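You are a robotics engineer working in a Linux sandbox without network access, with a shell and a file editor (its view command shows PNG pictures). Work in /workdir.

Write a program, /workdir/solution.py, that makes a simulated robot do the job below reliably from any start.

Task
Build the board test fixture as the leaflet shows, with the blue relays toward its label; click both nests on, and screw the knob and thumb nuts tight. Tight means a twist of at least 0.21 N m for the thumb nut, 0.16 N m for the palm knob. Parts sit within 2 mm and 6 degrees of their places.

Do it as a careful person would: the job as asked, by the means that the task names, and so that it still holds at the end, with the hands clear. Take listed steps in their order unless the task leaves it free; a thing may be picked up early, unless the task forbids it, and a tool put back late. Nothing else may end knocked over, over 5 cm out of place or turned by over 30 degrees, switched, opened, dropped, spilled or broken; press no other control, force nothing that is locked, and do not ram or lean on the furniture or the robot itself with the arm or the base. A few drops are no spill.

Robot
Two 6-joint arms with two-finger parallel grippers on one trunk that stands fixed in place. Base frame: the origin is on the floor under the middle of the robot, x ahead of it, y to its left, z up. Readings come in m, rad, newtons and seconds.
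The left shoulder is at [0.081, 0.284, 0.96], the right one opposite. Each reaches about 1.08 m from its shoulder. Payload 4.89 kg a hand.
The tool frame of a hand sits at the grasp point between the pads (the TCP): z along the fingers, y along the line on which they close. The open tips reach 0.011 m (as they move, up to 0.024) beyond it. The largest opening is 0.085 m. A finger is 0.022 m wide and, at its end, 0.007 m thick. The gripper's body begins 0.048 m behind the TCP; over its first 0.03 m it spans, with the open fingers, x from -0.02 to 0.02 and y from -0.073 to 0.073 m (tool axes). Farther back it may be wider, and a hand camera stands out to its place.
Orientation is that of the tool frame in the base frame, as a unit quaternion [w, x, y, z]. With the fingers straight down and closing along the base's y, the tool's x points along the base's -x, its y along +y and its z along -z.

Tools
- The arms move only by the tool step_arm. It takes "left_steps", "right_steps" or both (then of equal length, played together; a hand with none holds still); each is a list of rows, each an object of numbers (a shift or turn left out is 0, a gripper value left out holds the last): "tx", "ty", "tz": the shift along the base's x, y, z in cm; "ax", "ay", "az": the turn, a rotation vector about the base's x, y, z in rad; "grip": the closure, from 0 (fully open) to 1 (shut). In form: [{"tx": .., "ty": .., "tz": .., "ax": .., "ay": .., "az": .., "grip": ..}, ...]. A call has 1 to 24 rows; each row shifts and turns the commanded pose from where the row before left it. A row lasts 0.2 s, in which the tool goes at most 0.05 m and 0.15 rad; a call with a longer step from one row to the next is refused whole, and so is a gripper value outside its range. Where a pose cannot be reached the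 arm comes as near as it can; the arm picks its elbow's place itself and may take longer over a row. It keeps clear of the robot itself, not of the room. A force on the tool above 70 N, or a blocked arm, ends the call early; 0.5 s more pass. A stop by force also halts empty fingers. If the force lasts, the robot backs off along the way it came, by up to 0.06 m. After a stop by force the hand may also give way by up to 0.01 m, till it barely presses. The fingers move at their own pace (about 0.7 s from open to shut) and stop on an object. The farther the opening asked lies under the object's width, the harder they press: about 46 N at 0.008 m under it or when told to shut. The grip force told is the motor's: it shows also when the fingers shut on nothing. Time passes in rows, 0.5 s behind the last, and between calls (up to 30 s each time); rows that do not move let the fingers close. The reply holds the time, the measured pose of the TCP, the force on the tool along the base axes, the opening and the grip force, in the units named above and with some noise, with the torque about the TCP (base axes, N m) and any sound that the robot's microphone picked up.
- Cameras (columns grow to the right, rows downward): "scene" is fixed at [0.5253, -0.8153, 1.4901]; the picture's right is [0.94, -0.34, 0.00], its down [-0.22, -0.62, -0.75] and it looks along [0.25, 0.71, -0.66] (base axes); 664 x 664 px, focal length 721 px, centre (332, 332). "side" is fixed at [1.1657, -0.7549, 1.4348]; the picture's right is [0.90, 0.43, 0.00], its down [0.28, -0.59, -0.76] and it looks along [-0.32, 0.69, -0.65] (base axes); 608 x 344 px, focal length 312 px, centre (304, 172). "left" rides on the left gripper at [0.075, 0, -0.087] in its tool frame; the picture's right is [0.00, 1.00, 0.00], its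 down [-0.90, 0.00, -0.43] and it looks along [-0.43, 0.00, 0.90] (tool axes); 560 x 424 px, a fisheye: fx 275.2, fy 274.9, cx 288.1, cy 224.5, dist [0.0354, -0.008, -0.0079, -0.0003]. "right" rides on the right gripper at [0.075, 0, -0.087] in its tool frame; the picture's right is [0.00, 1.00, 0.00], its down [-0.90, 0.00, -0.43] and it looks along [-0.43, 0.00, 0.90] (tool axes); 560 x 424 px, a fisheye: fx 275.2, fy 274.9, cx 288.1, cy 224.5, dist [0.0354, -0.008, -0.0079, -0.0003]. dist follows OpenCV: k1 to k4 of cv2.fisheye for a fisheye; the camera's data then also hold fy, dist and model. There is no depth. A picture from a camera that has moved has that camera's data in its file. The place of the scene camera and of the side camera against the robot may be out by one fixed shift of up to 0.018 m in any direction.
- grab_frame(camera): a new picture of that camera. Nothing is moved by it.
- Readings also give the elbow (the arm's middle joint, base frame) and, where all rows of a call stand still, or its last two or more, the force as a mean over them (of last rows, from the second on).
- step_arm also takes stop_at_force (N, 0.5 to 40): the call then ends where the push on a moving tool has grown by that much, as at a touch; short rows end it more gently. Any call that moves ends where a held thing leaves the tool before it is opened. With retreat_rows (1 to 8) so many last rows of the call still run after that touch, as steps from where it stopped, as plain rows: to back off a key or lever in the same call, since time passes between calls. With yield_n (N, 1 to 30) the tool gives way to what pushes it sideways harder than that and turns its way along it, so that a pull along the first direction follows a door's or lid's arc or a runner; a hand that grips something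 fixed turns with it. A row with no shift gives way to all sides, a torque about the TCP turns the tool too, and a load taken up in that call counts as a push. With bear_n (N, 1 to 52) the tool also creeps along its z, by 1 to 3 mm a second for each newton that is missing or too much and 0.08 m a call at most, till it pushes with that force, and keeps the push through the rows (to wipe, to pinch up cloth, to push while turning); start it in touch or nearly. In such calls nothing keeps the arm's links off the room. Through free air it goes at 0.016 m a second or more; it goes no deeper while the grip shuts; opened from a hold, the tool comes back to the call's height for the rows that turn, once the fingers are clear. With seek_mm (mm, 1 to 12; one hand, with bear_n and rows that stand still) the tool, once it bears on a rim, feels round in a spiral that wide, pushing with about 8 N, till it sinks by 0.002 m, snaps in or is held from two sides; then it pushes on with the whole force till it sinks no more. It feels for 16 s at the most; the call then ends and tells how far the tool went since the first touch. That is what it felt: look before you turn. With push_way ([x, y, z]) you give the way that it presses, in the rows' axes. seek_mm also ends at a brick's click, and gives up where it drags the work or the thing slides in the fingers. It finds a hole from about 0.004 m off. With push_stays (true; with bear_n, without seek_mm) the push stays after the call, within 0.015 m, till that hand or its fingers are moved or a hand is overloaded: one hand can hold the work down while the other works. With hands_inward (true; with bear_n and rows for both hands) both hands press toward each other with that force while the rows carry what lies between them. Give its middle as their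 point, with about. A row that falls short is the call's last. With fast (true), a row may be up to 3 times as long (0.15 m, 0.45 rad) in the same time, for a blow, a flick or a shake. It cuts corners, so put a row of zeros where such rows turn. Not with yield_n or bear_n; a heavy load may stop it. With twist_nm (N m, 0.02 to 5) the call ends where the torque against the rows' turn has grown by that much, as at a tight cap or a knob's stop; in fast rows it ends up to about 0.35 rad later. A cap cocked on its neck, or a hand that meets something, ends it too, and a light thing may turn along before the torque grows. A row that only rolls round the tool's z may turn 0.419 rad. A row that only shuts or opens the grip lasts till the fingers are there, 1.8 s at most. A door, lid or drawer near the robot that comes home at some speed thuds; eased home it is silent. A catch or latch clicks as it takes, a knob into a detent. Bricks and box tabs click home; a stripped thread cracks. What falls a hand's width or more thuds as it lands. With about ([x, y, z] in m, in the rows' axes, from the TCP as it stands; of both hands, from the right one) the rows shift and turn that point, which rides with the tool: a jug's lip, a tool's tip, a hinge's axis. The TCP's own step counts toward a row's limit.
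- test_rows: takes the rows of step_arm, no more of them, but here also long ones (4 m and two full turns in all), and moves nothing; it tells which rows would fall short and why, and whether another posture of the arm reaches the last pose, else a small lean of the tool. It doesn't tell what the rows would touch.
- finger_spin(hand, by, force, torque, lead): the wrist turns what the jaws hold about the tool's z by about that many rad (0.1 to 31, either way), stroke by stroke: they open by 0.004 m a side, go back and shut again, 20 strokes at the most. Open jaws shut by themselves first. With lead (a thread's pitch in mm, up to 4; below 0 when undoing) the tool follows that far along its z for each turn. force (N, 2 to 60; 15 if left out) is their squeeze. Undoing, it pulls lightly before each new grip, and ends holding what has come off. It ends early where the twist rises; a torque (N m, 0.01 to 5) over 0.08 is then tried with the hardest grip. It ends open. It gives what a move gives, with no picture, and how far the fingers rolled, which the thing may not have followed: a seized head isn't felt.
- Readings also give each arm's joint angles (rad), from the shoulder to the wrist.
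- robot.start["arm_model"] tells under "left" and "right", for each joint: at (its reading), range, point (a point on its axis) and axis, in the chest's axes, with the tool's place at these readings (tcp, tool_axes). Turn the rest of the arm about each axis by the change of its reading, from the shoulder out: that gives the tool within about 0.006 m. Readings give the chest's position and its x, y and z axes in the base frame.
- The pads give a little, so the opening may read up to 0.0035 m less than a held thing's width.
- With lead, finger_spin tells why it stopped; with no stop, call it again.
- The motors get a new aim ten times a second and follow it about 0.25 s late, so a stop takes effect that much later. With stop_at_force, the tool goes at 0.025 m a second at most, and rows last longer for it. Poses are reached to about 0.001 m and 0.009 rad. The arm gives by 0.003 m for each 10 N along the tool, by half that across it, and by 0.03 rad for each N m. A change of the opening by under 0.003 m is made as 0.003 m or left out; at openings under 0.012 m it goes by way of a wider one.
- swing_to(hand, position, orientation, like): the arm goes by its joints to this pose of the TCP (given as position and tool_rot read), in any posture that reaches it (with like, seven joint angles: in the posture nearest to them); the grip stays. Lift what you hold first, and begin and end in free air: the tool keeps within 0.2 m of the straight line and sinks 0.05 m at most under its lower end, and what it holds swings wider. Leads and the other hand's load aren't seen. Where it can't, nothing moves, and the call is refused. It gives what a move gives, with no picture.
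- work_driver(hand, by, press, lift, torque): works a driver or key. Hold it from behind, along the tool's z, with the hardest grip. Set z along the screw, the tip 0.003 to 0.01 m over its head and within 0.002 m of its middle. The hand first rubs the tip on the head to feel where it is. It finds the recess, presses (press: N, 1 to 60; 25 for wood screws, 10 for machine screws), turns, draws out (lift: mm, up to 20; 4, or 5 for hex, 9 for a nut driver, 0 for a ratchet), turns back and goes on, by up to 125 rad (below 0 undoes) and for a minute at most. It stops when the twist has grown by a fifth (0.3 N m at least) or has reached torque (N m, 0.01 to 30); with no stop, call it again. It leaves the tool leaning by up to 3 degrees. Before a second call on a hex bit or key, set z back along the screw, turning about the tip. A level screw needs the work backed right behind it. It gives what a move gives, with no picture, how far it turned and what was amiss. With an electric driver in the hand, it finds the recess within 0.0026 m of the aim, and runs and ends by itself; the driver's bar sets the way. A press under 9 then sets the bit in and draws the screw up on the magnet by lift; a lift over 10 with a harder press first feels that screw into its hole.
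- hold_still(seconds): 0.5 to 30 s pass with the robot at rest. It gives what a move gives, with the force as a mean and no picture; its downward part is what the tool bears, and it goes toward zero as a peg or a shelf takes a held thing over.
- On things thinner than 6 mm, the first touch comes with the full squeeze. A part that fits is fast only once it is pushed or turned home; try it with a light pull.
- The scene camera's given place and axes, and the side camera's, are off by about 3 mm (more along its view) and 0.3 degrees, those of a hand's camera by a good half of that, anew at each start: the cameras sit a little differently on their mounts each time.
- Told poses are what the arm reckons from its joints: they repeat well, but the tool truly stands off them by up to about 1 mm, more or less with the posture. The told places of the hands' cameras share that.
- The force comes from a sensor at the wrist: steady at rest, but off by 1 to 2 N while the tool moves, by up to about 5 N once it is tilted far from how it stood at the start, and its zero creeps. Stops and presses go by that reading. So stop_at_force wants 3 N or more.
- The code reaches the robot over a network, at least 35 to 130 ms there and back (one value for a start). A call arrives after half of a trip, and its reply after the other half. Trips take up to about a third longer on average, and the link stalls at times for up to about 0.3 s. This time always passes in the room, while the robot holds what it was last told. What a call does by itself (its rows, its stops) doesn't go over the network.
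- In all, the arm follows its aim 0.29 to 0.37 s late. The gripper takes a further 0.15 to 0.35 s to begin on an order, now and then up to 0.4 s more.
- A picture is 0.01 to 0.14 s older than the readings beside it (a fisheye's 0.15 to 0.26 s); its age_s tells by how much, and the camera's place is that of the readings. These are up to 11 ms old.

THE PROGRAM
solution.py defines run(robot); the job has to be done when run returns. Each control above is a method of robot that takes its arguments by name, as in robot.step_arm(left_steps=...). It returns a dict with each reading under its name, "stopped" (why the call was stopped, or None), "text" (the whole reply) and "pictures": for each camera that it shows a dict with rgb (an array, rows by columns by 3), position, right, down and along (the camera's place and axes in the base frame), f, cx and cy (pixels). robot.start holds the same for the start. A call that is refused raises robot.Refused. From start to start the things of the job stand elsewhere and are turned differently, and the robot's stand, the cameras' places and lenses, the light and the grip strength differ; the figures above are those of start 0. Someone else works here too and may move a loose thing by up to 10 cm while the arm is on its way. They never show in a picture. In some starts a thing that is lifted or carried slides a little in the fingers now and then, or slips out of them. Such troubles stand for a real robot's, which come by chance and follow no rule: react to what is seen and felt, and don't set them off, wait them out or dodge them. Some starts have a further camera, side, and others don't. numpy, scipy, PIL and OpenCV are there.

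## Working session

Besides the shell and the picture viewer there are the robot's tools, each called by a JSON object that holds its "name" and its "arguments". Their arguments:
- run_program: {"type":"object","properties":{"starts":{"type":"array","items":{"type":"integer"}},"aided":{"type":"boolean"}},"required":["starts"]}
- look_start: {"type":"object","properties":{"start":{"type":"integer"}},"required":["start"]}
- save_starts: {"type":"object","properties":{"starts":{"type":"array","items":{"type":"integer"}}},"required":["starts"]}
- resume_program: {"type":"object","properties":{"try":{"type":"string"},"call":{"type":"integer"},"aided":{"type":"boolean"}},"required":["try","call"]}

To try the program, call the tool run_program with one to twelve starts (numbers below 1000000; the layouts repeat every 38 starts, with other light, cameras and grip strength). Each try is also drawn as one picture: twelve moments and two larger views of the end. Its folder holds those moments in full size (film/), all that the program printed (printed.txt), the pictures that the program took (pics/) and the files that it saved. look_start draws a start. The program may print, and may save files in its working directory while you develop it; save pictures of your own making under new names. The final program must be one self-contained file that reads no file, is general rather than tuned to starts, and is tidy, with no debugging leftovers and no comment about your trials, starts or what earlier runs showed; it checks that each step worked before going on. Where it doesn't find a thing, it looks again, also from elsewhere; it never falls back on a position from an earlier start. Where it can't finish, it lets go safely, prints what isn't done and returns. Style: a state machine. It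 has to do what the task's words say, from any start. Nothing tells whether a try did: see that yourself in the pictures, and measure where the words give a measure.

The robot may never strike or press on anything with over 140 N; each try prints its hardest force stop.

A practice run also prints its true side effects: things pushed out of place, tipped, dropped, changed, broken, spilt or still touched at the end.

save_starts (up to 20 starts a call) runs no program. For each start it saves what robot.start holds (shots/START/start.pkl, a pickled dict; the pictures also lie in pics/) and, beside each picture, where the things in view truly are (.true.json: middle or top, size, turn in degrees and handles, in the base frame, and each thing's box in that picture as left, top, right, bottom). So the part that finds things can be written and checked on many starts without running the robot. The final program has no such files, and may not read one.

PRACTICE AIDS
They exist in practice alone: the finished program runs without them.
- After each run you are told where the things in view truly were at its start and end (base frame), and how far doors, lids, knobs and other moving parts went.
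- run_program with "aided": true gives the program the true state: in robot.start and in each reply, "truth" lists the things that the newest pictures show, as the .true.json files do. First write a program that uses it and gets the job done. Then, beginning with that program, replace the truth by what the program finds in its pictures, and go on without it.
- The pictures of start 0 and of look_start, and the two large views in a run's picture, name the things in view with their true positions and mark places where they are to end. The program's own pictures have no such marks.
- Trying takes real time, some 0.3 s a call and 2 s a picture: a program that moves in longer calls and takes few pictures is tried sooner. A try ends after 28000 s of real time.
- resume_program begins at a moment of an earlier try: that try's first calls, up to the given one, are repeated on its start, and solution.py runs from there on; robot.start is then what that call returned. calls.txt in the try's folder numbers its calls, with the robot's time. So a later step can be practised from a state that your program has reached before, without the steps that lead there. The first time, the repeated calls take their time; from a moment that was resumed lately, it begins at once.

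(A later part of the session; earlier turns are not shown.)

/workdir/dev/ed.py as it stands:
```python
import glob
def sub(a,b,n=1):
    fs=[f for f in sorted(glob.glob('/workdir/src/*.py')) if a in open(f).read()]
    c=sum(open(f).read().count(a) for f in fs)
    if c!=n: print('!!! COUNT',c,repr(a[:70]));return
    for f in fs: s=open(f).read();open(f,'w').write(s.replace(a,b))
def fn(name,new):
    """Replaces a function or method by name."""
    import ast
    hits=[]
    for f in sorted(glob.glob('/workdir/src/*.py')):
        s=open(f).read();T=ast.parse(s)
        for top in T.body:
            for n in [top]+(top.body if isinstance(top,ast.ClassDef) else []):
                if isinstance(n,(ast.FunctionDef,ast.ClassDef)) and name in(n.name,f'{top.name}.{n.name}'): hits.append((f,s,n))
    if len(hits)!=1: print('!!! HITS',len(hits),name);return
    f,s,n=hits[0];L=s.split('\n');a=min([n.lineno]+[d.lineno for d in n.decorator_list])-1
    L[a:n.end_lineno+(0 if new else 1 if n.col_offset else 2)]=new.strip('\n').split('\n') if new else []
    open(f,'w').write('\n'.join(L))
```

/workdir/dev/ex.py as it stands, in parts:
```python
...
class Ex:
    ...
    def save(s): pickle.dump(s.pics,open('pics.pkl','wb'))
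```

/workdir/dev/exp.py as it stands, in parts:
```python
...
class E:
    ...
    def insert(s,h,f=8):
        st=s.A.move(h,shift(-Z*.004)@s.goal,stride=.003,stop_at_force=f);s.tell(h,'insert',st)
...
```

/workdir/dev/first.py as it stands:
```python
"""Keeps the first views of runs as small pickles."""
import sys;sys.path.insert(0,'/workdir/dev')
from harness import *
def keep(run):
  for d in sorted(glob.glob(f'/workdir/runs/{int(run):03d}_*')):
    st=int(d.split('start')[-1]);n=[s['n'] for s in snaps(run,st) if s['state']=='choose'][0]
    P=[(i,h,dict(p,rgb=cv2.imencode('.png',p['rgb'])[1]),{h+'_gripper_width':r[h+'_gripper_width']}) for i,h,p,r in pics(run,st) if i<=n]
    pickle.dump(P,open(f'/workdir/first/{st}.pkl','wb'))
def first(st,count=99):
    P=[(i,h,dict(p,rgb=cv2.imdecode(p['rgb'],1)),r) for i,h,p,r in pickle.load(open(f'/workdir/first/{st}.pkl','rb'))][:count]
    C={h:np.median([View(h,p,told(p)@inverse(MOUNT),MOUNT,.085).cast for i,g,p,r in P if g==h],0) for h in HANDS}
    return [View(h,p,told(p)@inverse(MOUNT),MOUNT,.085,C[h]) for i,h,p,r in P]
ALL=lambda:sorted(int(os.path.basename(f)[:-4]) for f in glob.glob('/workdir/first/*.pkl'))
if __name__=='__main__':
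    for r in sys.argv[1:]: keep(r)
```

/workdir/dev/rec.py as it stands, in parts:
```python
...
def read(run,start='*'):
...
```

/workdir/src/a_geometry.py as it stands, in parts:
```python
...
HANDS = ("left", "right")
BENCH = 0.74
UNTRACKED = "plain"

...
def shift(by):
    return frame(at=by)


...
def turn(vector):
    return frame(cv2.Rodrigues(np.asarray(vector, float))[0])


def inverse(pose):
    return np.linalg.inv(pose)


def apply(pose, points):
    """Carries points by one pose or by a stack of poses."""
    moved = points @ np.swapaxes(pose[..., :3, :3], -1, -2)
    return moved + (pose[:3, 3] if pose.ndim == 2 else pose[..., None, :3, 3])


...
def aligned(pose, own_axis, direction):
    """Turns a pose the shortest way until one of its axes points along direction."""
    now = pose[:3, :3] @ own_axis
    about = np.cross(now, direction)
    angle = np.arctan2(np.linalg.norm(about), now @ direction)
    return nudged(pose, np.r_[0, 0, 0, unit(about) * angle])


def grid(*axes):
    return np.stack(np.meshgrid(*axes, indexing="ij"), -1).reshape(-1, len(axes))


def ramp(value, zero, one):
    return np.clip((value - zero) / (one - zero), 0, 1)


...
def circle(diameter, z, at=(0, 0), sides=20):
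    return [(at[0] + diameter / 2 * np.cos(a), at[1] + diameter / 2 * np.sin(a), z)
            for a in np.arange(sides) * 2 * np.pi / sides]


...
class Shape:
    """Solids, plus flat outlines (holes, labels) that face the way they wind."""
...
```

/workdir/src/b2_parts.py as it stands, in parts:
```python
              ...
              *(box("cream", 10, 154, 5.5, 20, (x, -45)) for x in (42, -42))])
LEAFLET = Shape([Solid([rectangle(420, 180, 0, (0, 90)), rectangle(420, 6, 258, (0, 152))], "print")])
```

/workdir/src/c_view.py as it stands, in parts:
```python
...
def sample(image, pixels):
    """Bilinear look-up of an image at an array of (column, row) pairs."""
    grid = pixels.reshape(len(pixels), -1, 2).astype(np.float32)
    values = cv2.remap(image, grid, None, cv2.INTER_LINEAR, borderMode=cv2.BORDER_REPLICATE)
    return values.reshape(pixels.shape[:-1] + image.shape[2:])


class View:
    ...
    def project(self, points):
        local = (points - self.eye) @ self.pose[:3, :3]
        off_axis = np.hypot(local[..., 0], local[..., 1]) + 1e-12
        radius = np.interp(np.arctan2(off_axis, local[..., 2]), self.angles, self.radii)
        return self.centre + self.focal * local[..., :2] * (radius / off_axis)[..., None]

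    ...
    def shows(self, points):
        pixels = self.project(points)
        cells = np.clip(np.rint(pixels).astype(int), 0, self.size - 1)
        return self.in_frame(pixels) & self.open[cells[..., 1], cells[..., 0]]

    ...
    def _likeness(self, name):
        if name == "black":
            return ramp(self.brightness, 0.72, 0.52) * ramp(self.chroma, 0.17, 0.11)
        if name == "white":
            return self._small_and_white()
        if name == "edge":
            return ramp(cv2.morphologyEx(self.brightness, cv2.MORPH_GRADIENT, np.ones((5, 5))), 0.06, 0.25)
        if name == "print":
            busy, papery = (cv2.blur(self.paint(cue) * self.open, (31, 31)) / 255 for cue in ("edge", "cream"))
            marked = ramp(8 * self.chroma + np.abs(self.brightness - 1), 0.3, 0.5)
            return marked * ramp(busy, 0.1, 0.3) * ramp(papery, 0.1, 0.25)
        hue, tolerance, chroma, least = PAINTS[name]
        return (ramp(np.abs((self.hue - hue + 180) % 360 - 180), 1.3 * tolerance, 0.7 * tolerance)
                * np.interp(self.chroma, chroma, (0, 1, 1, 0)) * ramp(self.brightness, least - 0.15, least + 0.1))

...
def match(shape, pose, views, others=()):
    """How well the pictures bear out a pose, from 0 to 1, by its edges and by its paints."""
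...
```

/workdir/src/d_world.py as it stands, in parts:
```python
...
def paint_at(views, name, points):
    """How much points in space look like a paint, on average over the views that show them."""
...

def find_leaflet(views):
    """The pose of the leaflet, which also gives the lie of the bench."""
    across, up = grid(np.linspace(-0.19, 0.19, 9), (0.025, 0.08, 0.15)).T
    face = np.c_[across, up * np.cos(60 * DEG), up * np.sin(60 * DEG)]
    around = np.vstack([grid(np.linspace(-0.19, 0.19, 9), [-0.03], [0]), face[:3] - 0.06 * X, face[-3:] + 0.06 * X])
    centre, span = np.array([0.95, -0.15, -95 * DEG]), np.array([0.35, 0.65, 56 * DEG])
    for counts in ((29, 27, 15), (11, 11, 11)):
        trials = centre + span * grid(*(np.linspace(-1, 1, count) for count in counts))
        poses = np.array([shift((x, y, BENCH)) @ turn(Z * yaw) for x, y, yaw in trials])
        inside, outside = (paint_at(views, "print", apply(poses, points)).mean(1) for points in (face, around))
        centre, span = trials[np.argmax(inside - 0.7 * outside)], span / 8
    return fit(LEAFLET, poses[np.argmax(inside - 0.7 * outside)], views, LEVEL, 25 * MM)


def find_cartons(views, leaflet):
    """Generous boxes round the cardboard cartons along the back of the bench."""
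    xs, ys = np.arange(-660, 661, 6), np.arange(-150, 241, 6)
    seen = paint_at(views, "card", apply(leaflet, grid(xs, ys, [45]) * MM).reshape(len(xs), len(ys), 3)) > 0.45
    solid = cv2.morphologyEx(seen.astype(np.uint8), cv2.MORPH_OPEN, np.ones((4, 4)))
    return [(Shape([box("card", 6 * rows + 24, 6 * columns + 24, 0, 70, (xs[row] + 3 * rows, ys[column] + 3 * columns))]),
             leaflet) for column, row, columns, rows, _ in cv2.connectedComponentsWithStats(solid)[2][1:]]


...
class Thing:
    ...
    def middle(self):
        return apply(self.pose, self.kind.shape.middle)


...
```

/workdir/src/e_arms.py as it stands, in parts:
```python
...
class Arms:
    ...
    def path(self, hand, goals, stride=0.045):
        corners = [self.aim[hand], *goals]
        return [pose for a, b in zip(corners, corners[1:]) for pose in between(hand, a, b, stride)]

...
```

```bash
cd /workdir; cat > /tmp/t.py <<'E'
import sys;sys.path.insert(0,'/workdir/dev')
from first import *
print(ALL())
V=first(105,14)
save([cv2.resize(v.rgb,(420,318)) for v in V],4)
E
python3 /tmp/t.py
```

```text
[80, 81, 86, 90, 91, 92, 93, 94, 97, 99, 100, 101, 104, 105, 107, 108, 110, 112]
```

View /workdir/v/a.png

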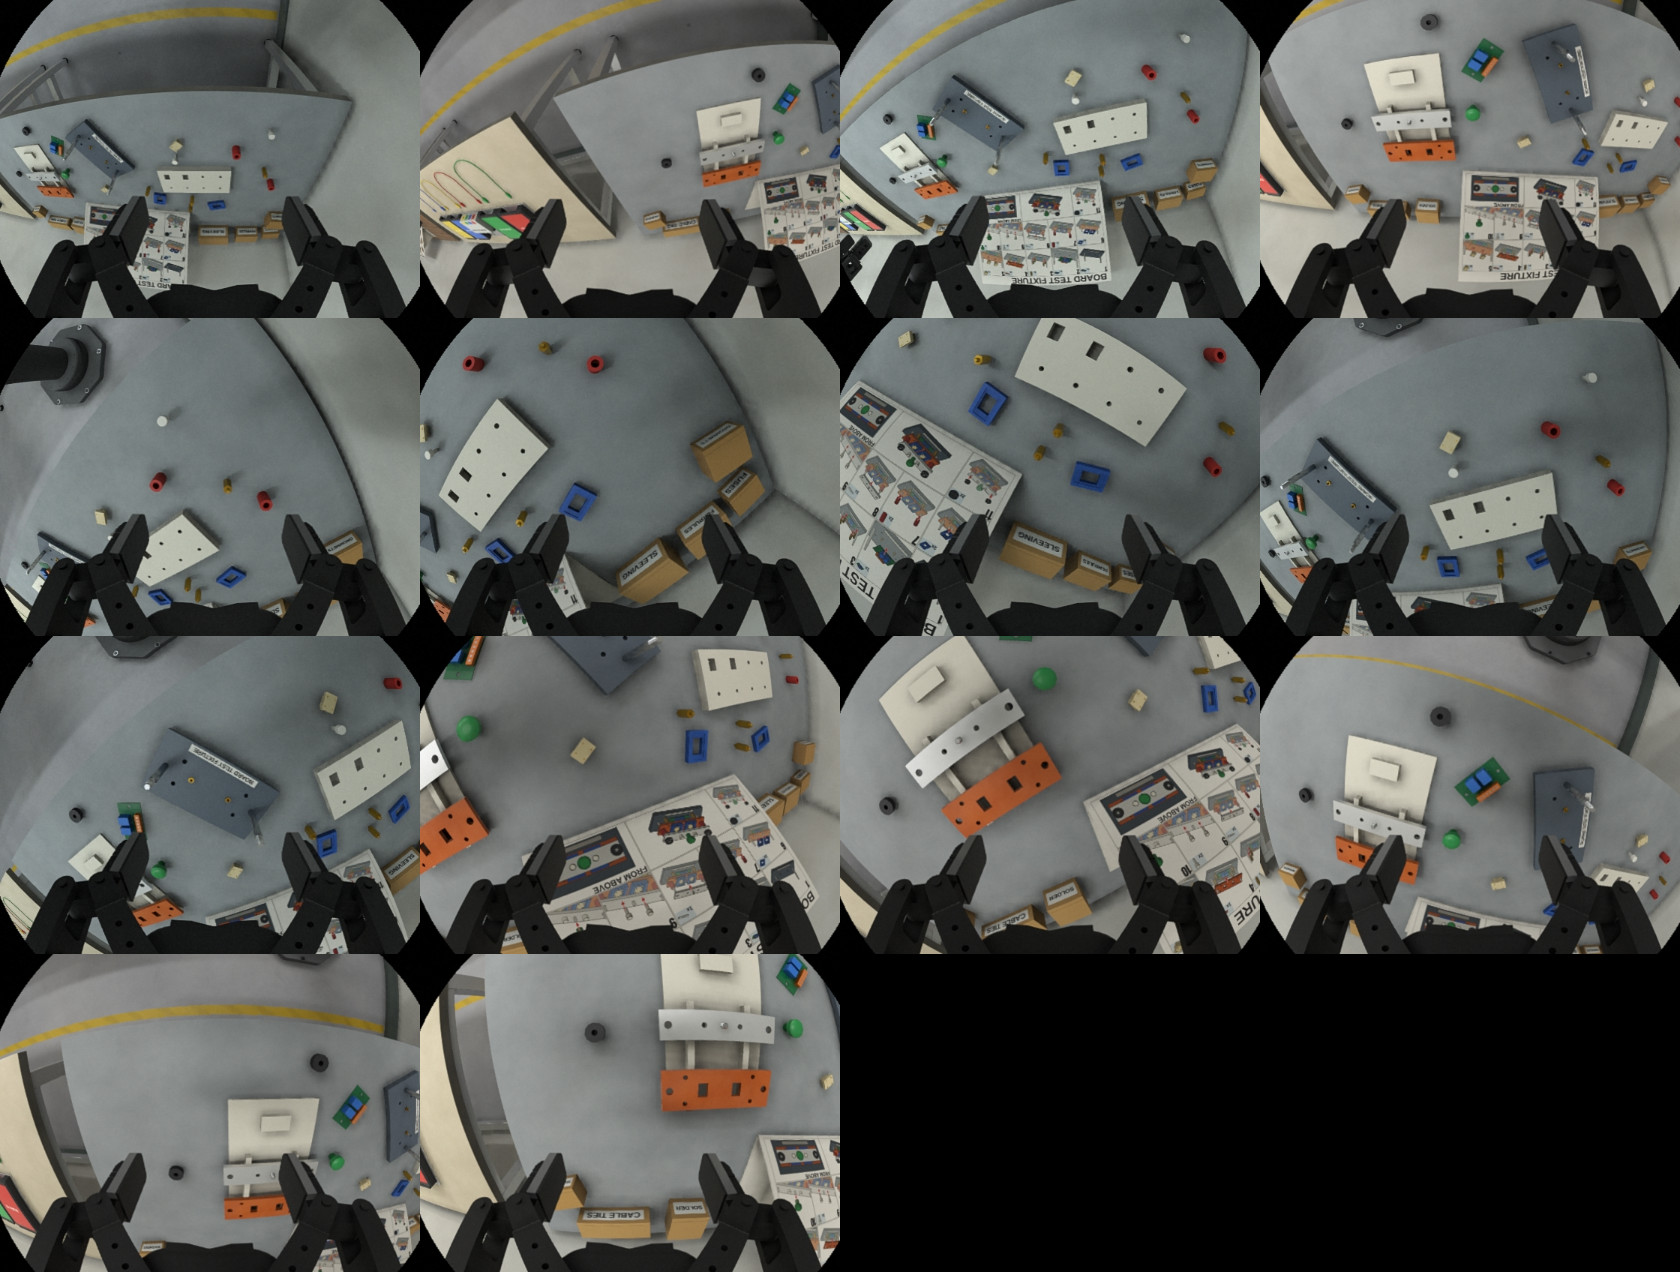

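```bash
cd /workdir && cat > /tmp/t.py <<'E'
import sys;sys.path.insert(0,'/workdir/dev')
from first import *
ims=[]
xs,ys=np.arange(1.45,0.15,-0.005),np.arange(0.95,-1.05,-0.005)
P=grid(xs,ys,[BENCH]).reshape(len(xs),len(ys),3)
for st in ALL():
    V=first(st,4)
    tot=0;W=1e-6;E=0
    for v in V:
        w=v.shows(P)*(0.4/np.linalg.norm(P-v.eye,axis=-1))**4
        tot=tot+w[...,None]*sample(v.contrast,v.project(P));W=W+w
    C=tot/W[...,None]
    im=np.dstack([C[...,0]+4*C[...,1],C[...,0],C[...,0]-4*C[...,2]])
    im=np.uint8(np.clip(im*130,0,255)).copy()
    cv2.putText(im,str(st),(4,14),0,.5,(255,255,0),1)
    ims.append(im)
save(ims,4)
E
python3 /tmp/t.py
```

```text
(no output)
```

View /workdir/v/a.png

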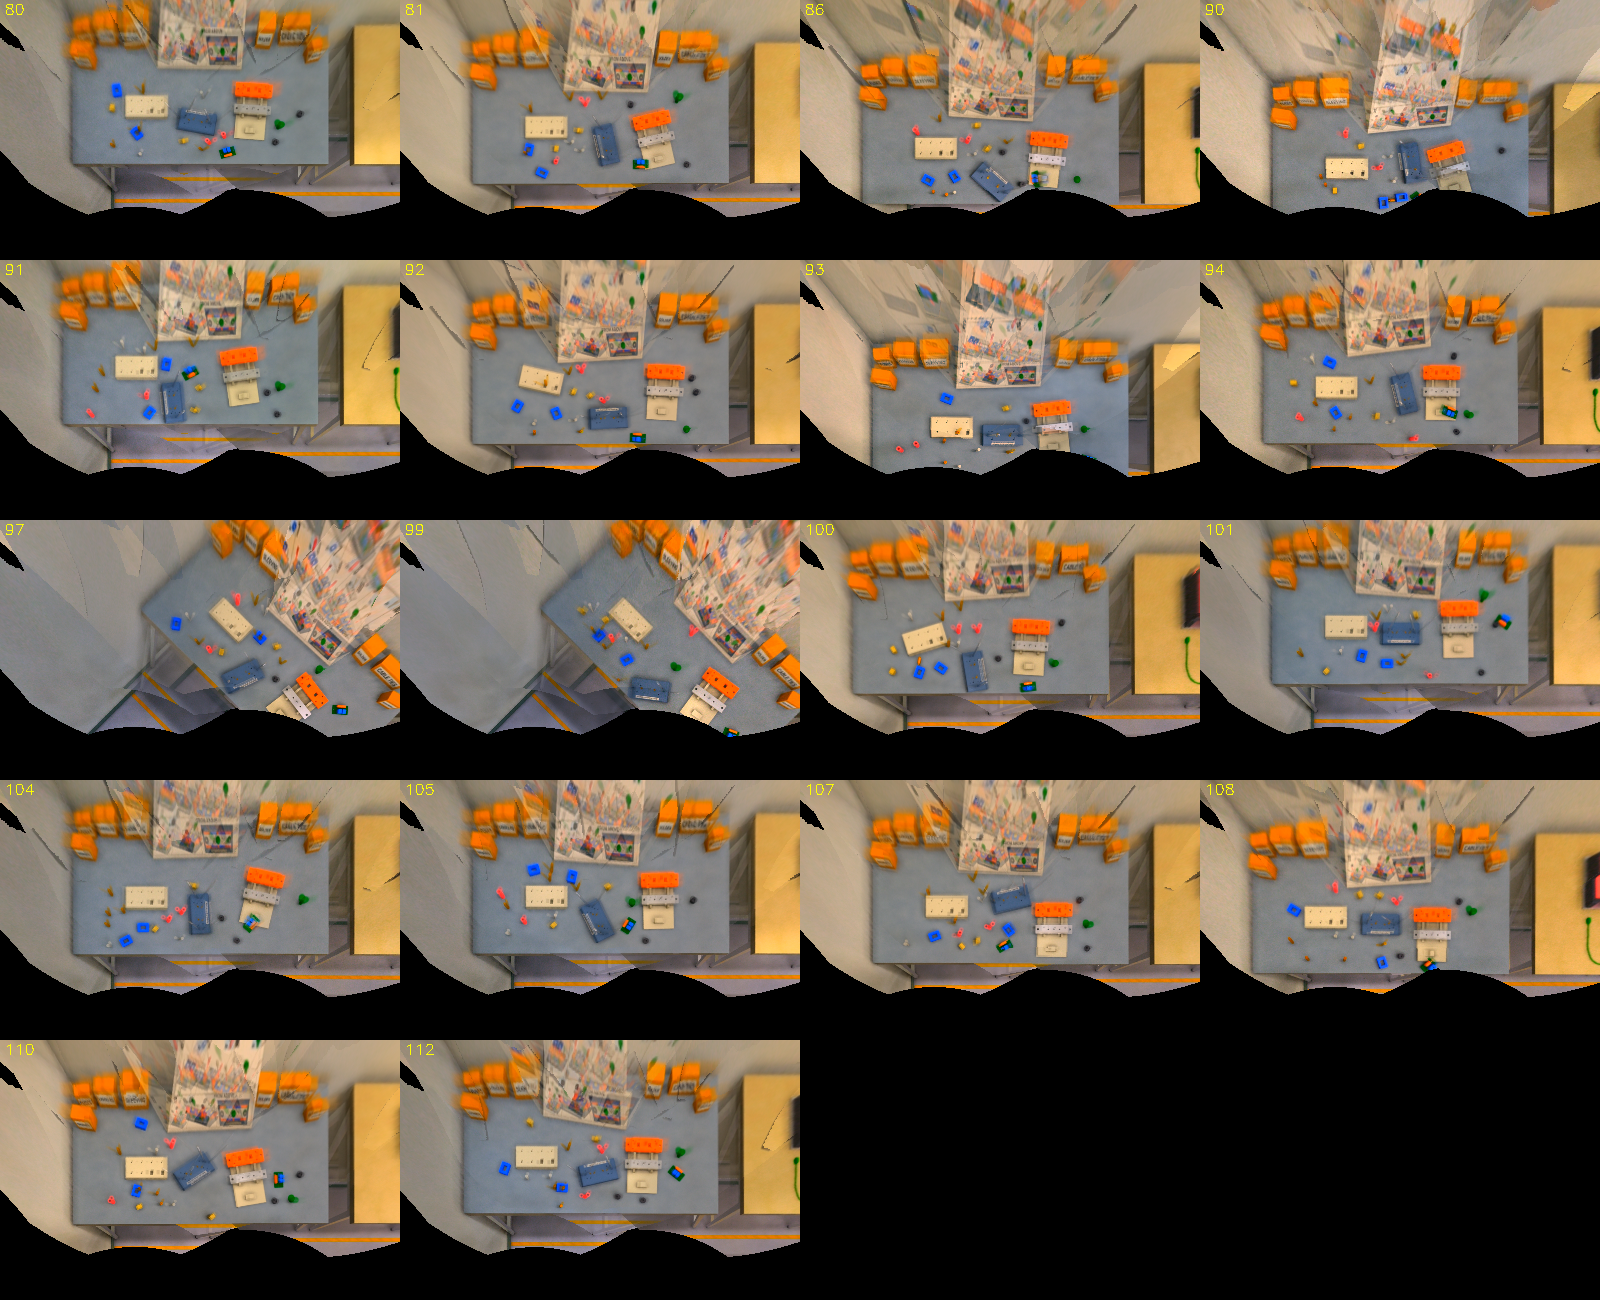

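```bash
cd /workdir && cp -r src src_024 && cat > /tmp/e.py <<'E'
import sys;sys.path.insert(0,'/workdir/dev')
from ed import *
sub('''LEAFLET = Shape(''','''TOP = Shape([box("grey", 1297, 640, -1, 0)], creases=False)
LEAFLET = Shape(''')
sub('''        if name == "edge":
''','''        if name == "grey":
            return ramp(self.contrast[..., 2] / self.brightness, 0.1, -0.1)
        if name == "light":
            return ramp(self.brightness, 0.4, 1.6)
        if name == "edge":
''')
fn('find_leaflet','''
def sweep(merit, centre, span):
    """The pose on the bench's level with the most merit, sought within a span of x, y and heading round a pose."""
    for counts in ((29, 27, 19), (11, 11, 11)):
        trials = span * grid(*(np.linspace(-1, 1, count) for count in counts))
        poses = centre @ np.array([shift((x, y, 0)) @ turn(Z * yaw) for x, y, yaw in trials])
        centre, span = poses[np.argmax(merit(poses))], np.divide(span, 8)
    return centre


def find_leaflet(views):
    """The pose of the leaflet, the most striking thing on the bench."""
    across, up = grid(np.linspace(-0.19, 0.19, 9), (0.025, 0.08, 0.15)).T
    face = np.c_[across, up * np.cos(60 * DEG), up * np.sin(60 * DEG)]
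    around = np.vstack([grid(np.linspace(-0.19, 0.19, 9), [-0.03], [0]), face[:3] - 0.06 * X, face[-3:] + 0.06 * X])

    def merit(poses):
        inside, outside = (paint_at(views, "print", apply(poses, points)).mean(1) for points in (face, around))
        return inside - 0.7 * outside

    rough = sweep(merit, shift((0.95, -0.15, BENCH)) @ turn(-Z * np.pi / 2), (0.65, 0.35, 62 * DEG))
    return fit(LEAFLET, rough, views, LEVEL, 25 * MM)


def find_bench(views, leaflet):
    """The pose of the bench's top, by the change of tone at its outline; the leaflet stands near its middle."""
    halves = TOP.corners.max(0)
    outline = TOP.points[(TOP.points[:, 2] == 0) & (TOP.points[:, 1] < 0.1)]
    outward = np.trunc(outline / (halves - MM)) * (1, 1, 0)

    def merit(poses):
        tones = [[paint_at(views, name, apply(poses, outline + outward * off * MM)) for off in (-45, -15, 15)]
                 for name in ("grey", "light")]
        within, across = ramp(np.abs(np.diff(tones, axis=1)).sum(0), 0.02, 0.15)
        return (across * (1 - within)).mean(1)

    return sweep(merit, aligned(leaflet, Z, Z) @ shift((0, -0.13, BENCH - leaflet[2, 3])), (0.2, 0.14, 18 * DEG))
''')
E
python3 /tmp/e.py; cat > /tmp/t.py <<'E'
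import sys;sys.path.insert(0,'/workdir/dev')
from first import *
from multiprocessing import Pool
xs,ys=np.arange(1.45,0.15,-0.005),np.arange(0.95,-1.05,-0.005)
P=grid(xs,ys,[BENCH]).reshape(len(xs),len(ys),3)
def d(p): return f'{p[0,3]*1e3:5.0f} {p[1,3]*1e3:5.0f} {np.arctan2(p[1,0],p[0,0])/DEG+90:5.1f}'
def one(st):
    s=f'{st:4d}';B=[]
    for n in (4,14):
        V=first(st,n);t=time.process_time()
        L=find_leaflet(V);b=find_bench(V,L);B.append(b)
        s+=f' | L {d(L)} {match(LEAFLET,L,V):.2f} B {d(b)} {time.process_time()-t:.0f}s'
    tot=0;W=1e-6
    for v in V:
        w=v.shows(P)*(0.4/np.linalg.norm(P-v.eye,axis=-1))**6
        tot=tot+w[...,None]*sample(v.contrast,v.project(P));W=W+w
    C=tot/W[...,None]
    im=np.uint8(np.clip(np.dstack([C[...,0]+4*C[...,1],C[...,0],C[...,0]-4*C[...,2]])*130,0,255)).copy()
    for b,c in zip(B,[(255,0,0),(0,255,0)]):
        for p in apply(b,TOP.points): cv2.circle(im,(int((0.95-p[1])/.005),int((1.45-p[0])/.005)),0,c,-1)
    cv2.putText(im,str(st),(4,14),0,.5,(255,255,0),1)
    return s,im
with Pool(4) as p: R=p.map(one,ALL())
for s,_ in R: print(s)
save([r[1] for r in R],4)
E
nproc; time python3 /tmp/t.py
```

```text
2
  80 | L  1105   -46  -1.1 0.62 B   967   -49  -0.2 7s | L  1105   -45  -0.4 0.61 B   961   -50   0.0 21s
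  81 | L   995   -76  -1.7 0.61 B   863   -49   0.8 6s | L   991   -75  -1.2 0.64 B   865   -49   0.8 21s
  86 | L   856    -2  -3.9 0.66 B   755    -0   0.1 7s | L   857    -1  -3.6 0.64 B   766    -4  -0.1 21s
  90 | L   804   -93   5.9 0.60 B   725   -33   0.1 6s | L   803   -92   5.9 0.66 B   648   -50  -0.1 21s
  91 | L  1053   -40   2.1 0.62 B   957    14  -1.2 7s | L  1053   -43   2.5 0.61 B   967     0   0.0 21s
  92 | L   949   -48   3.1 0.65 B   851   -53   0.4 6s | L   947   -47   3.3 0.62 B   856   -48   1.1 21s
  93 | L   814   -39   1.5 0.65 B   735   -46   0.6 6s | L   814   -39   1.6 0.68 B   648   -49   0.0 21s
  94 | L   995     7   7.4 0.71 B   852    22  -0.1 6s | L   996     7   7.7 0.66 B   865     4  -0.3 22s
  97 | L   865  -541 -42.8 0.59 B   762  -440 -44.5 6s | L   862  -537 -42.6 0.68 B   784  -434 -44.6 21s
  99 | L   883  -563 -45.9 0.59 B   745  -441 -46.8 6s | L   881  -560 -45.7 0.74 B   776  -430 -44.8 20s
 100 | L  1059    16   3.7 0.73 B   911    25  -0.3 6s | L  1059    16   3.6 0.67 B   912    45   0.0 20s
 101 | L  1072   -36  -4.5 0.67 B   949   -42  -0.5 6s | L  1069   -35  -4.2 0.70 B   960   -47   0.3 20s
 104 | L  1066   -25   0.8 0.64 B   904   -47   1.3 6s | L  1065   -24   1.1 0.67 B   896   -47   0.2 21s
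 105 | L  1040   -29  -5.1 0.64 B   896   -32   0.0 6s | L  1035   -27  -4.5 0.61 B   915   -32  -0.0 21s
 107 | L   981   -49  -1.9 0.63 B   855   -50   0.5 6s | L   981   -49  -1.8 0.63 B   866   -51  -0.2 20s
 108 | L   927     7   3.7 0.68 B   809    48   0.1 6s | L   926     7   4.1 0.65 B   814    42  -0.3 20s
 110 | L  1003   -94   2.1 0.66 B   860   -48   0.6 6s | L   999   -94   2.6 0.68 B   867   -54   0.1 20s
 112 | L  1036    29  -9.2 0.71 B   912    11  -0.8 6s | L  1037    29  -9.5 0.74 B   908     5  -0.8 21s
real	4m47.567s
user	8m12.964s
sys	0m26.064s
```

View /workdir/v/a.png

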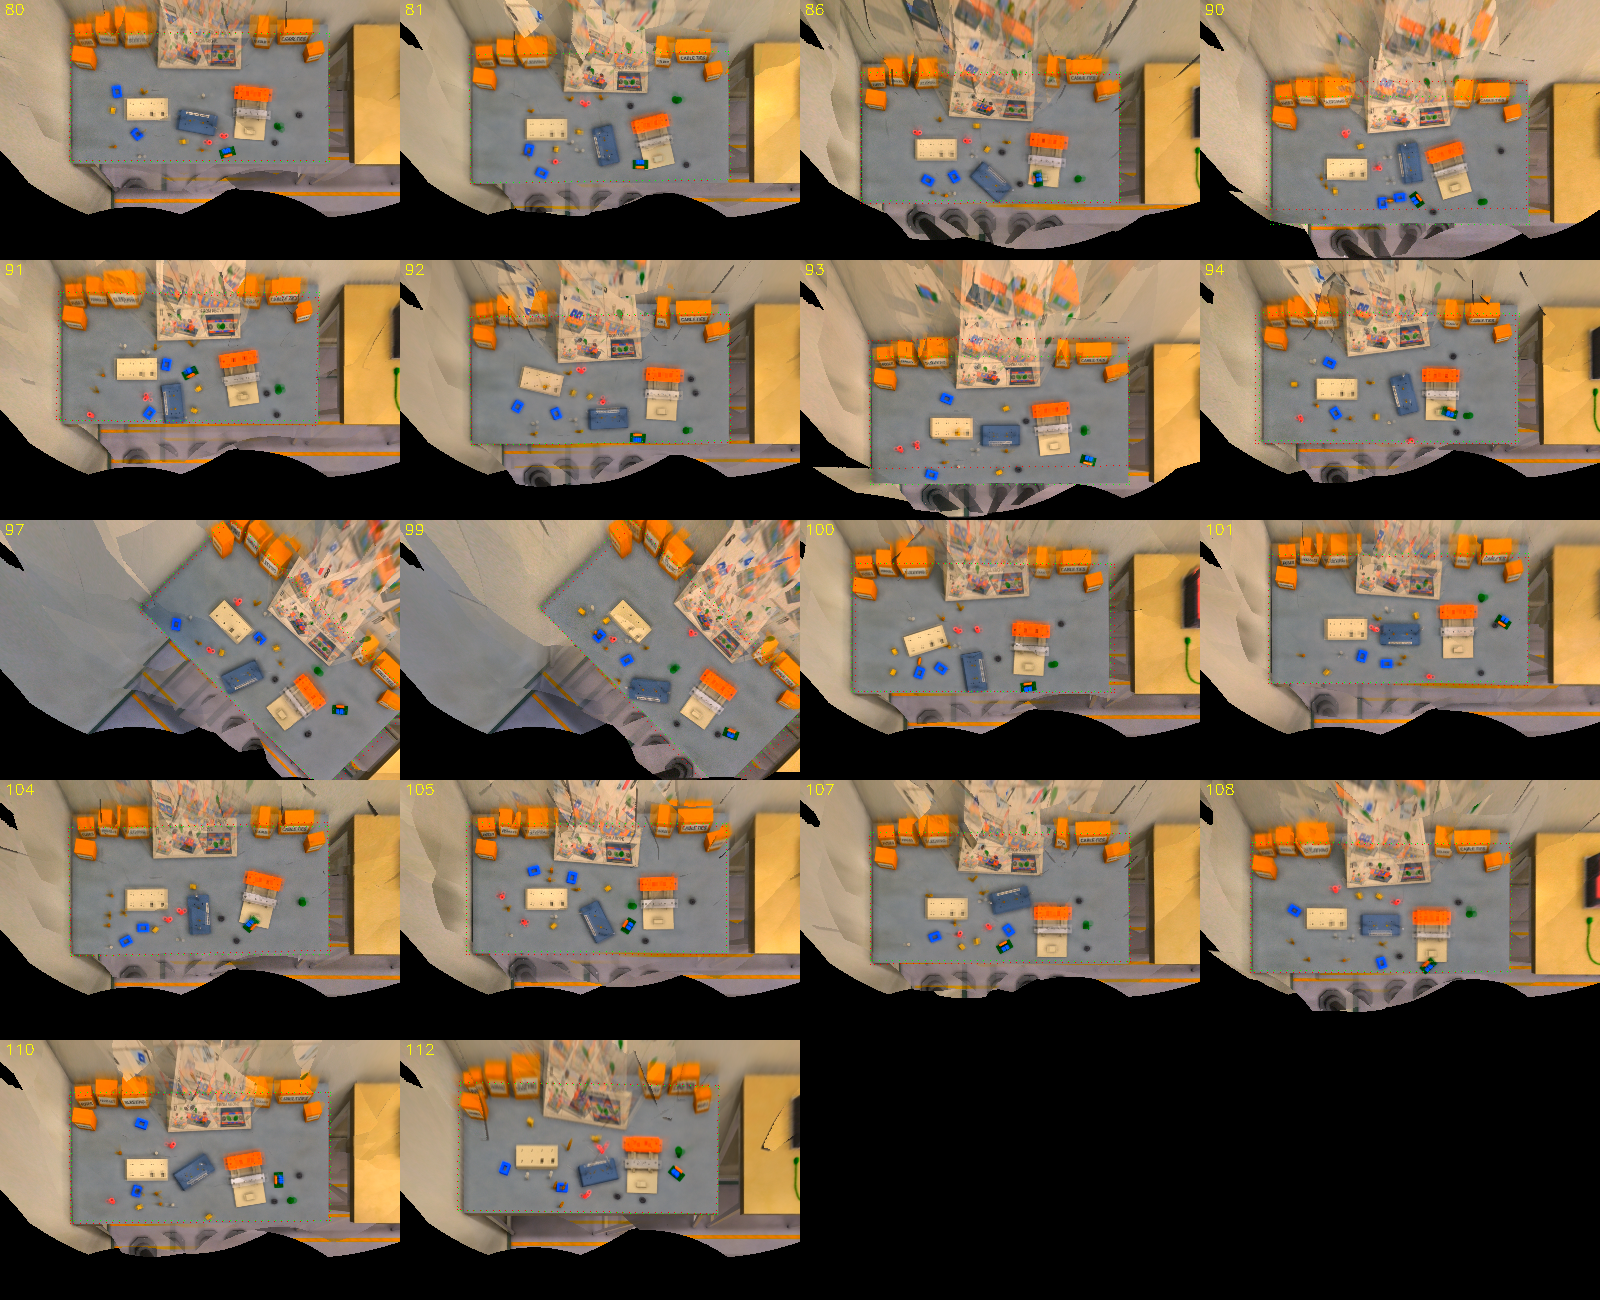

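```bash
cd /workdir && cat > /tmp/e.py <<'E'
import sys;sys.path.insert(0,'/workdir/dev')
from ed import *
sub('''TOP = Shape([box("grey", 1297, 640, -1, 0)], creases=False)
''','')
sub('''BENCH = 0.74
''','''BENCH, BENCH_HALVES = 0.74, np.array([0.64, 0.32])
''')
fn('find_bench','''
def find_top(views, leaflet):
    """The pose of the bench's top, by the change of tone at its ends and front; its y points to the back."""
    xs, ys = np.arange(-1000, 1000, 4) * MM, np.arange(-800, 400, 4) * MM
    spots = apply(leaflet, grid(xs, ys, [0])).reshape(len(xs), len(ys), 3)
    tones = np.float32(np.dstack([paint_at(views, name, spots) for name in ("grey", "light")]))
    outline = np.vstack([grid((-1, 1), np.linspace(-0.95, 0.2, 12), [0]), grid(np.linspace(-0.95, 0.95, 30), [-1], [0])])
    probes = np.vstack([outline * (*BENCH_HALVES, 0) + np.trunc(outline) * off * MM for off in (-40, -14, -4, 4, 14)])

    def merit(poses):
        cells = (apply(inverse(leaflet) @ poses, probes)[..., 1::-1] - (ys[0], xs[0])) / (4 * MM)
        deep, inner, just_in, just_out, outer = np.split(sample(tones, cells), 5, 1)
        within, across, sharp = (ramp(np.abs(step).sum(-1), 0.02, 0.2)
                                 for step in (deep - inner, inner - outer, just_in - just_out))
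        return ((across + sharp) * (1 - within) * (outer.sum(-1) > 0.05)).mean(1)

    return sweep(merit, aligned(leaflet, Z, Z) @ shift((0, -0.13, BENCH - leaflet[2, 3])), (0.16, 0.06, 15 * DEG))
''') if 0 else None
s=open('/workdir/src/d_world.py').read()
a=s.index('def find_bench(');b=s.index('def find_cartons')
new=open('/tmp/e.py').read();new=new[new.index('def find_top'):new.index("''') if 0")]
open('/workdir/src/d_world.py','w').write(s[:a]+new+'\n\n'+s[b:])
E
python3 /tmp/e.py; sed -i 's/find_bench(V,L)/find_top(V,L)/; s/apply(b,TOP.points)/apply(b,Shape([box("grey",1280,640,-1,0)]).points)/; s/Pool(4)/Pool(2)/; s/L=find_leaflet(V);/L=find_leaflet(V) if n==4 else fit(LEAFLET,L,V,LEVEL,15*MM);/' /tmp/t.py; time python3 /tmp/t.py
```

```text
  80 | L  1105   -46  -1.1 0.62 B   953   -51  -0.2 2s | L  1105   -45  -0.4 0.62 B   953   -51  -0.1 1s
  81 | L   995   -76  -1.7 0.61 B   855   -53  -0.0 2s | L   991   -75  -1.2 0.64 B   857   -53   0.1 1s
  86 | L   856    -2  -3.9 0.66 B   753    -2  -0.2 1s | L   857    -1  -3.6 0.65 B   756    -3  -0.3 1s
  90 | L   804   -93   5.9 0.60 B   732   -55  -1.2 2s | L   802   -92   5.9 0.66 B   653   -50  -0.0 1s
  91 | L  1053   -40   2.1 0.62 B   951     2   0.1 2s | L  1053   -43   2.5 0.61 B   956    -2   0.0 1s
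  92 | L   949   -48   3.1 0.65 B   852   -53   0.1 2s | L   947   -47   3.3 0.63 B   855   -53  -0.0 1s
  93 | L   814   -39   1.5 0.65 B   724   -53  -0.2 2s | L   814   -39   1.6 0.68 B   655   -50  -0.1 1s
  94 | L   995     7   7.4 0.71 B   857    -0  -0.1 2s | L   996     7   7.7 0.66 B   856    -1  -0.3 1s
  97 | L   865  -541 -42.8 0.59 B   772  -429 -45.6 2s | L   862  -537 -42.6 0.68 B   782  -428 -44.3 1s
  99 | L   883  -563 -45.9 0.59 B   775  -430 -45.5 2s | L   881  -560 -45.7 0.74 B   783  -426 -44.8 1s
 100 | L  1059    16   3.7 0.73 B   908    47   0.0 2s | L  1059    16   3.7 0.67 B   908    44  -0.0 1s
 101 | L  1072   -36  -4.5 0.67 B   953   -50   0.2 2s | L  1069   -35  -4.2 0.70 B   953   -50   0.1 1s
 104 | L  1066   -25   0.8 0.64 B   898   -51   0.5 2s | L  1064   -24   1.1 0.67 B   901   -50   0.2 1s
 105 | L  1040   -29  -5.1 0.64 B   906   -51  -0.1 2s | L  1035   -27  -4.5 0.61 B   905   -55   0.1 1s
 107 | L   981   -49  -1.9 0.63 B   857   -52  -0.3 2s | L   981   -49  -1.8 0.63 B   857   -57  -0.5 1s
 108 | L   927     7   3.7 0.68 B   807    45  -0.0 2s | L   926     8   4.0 0.67 B   808    45   0.3 1s
 110 | L  1003   -94   2.1 0.66 B   856   -54   0.1 2s | L   999   -94   2.5 0.68 B   856   -51   0.1 1s
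 112 | L  1036    29  -9.2 0.71 B   903    -0   0.0 2s | L  1036    29  -9.3 0.74 B   908    -3  -0.2 1s
real	0m43.443s
user	1m19.794s
sys	0m5.105s
```

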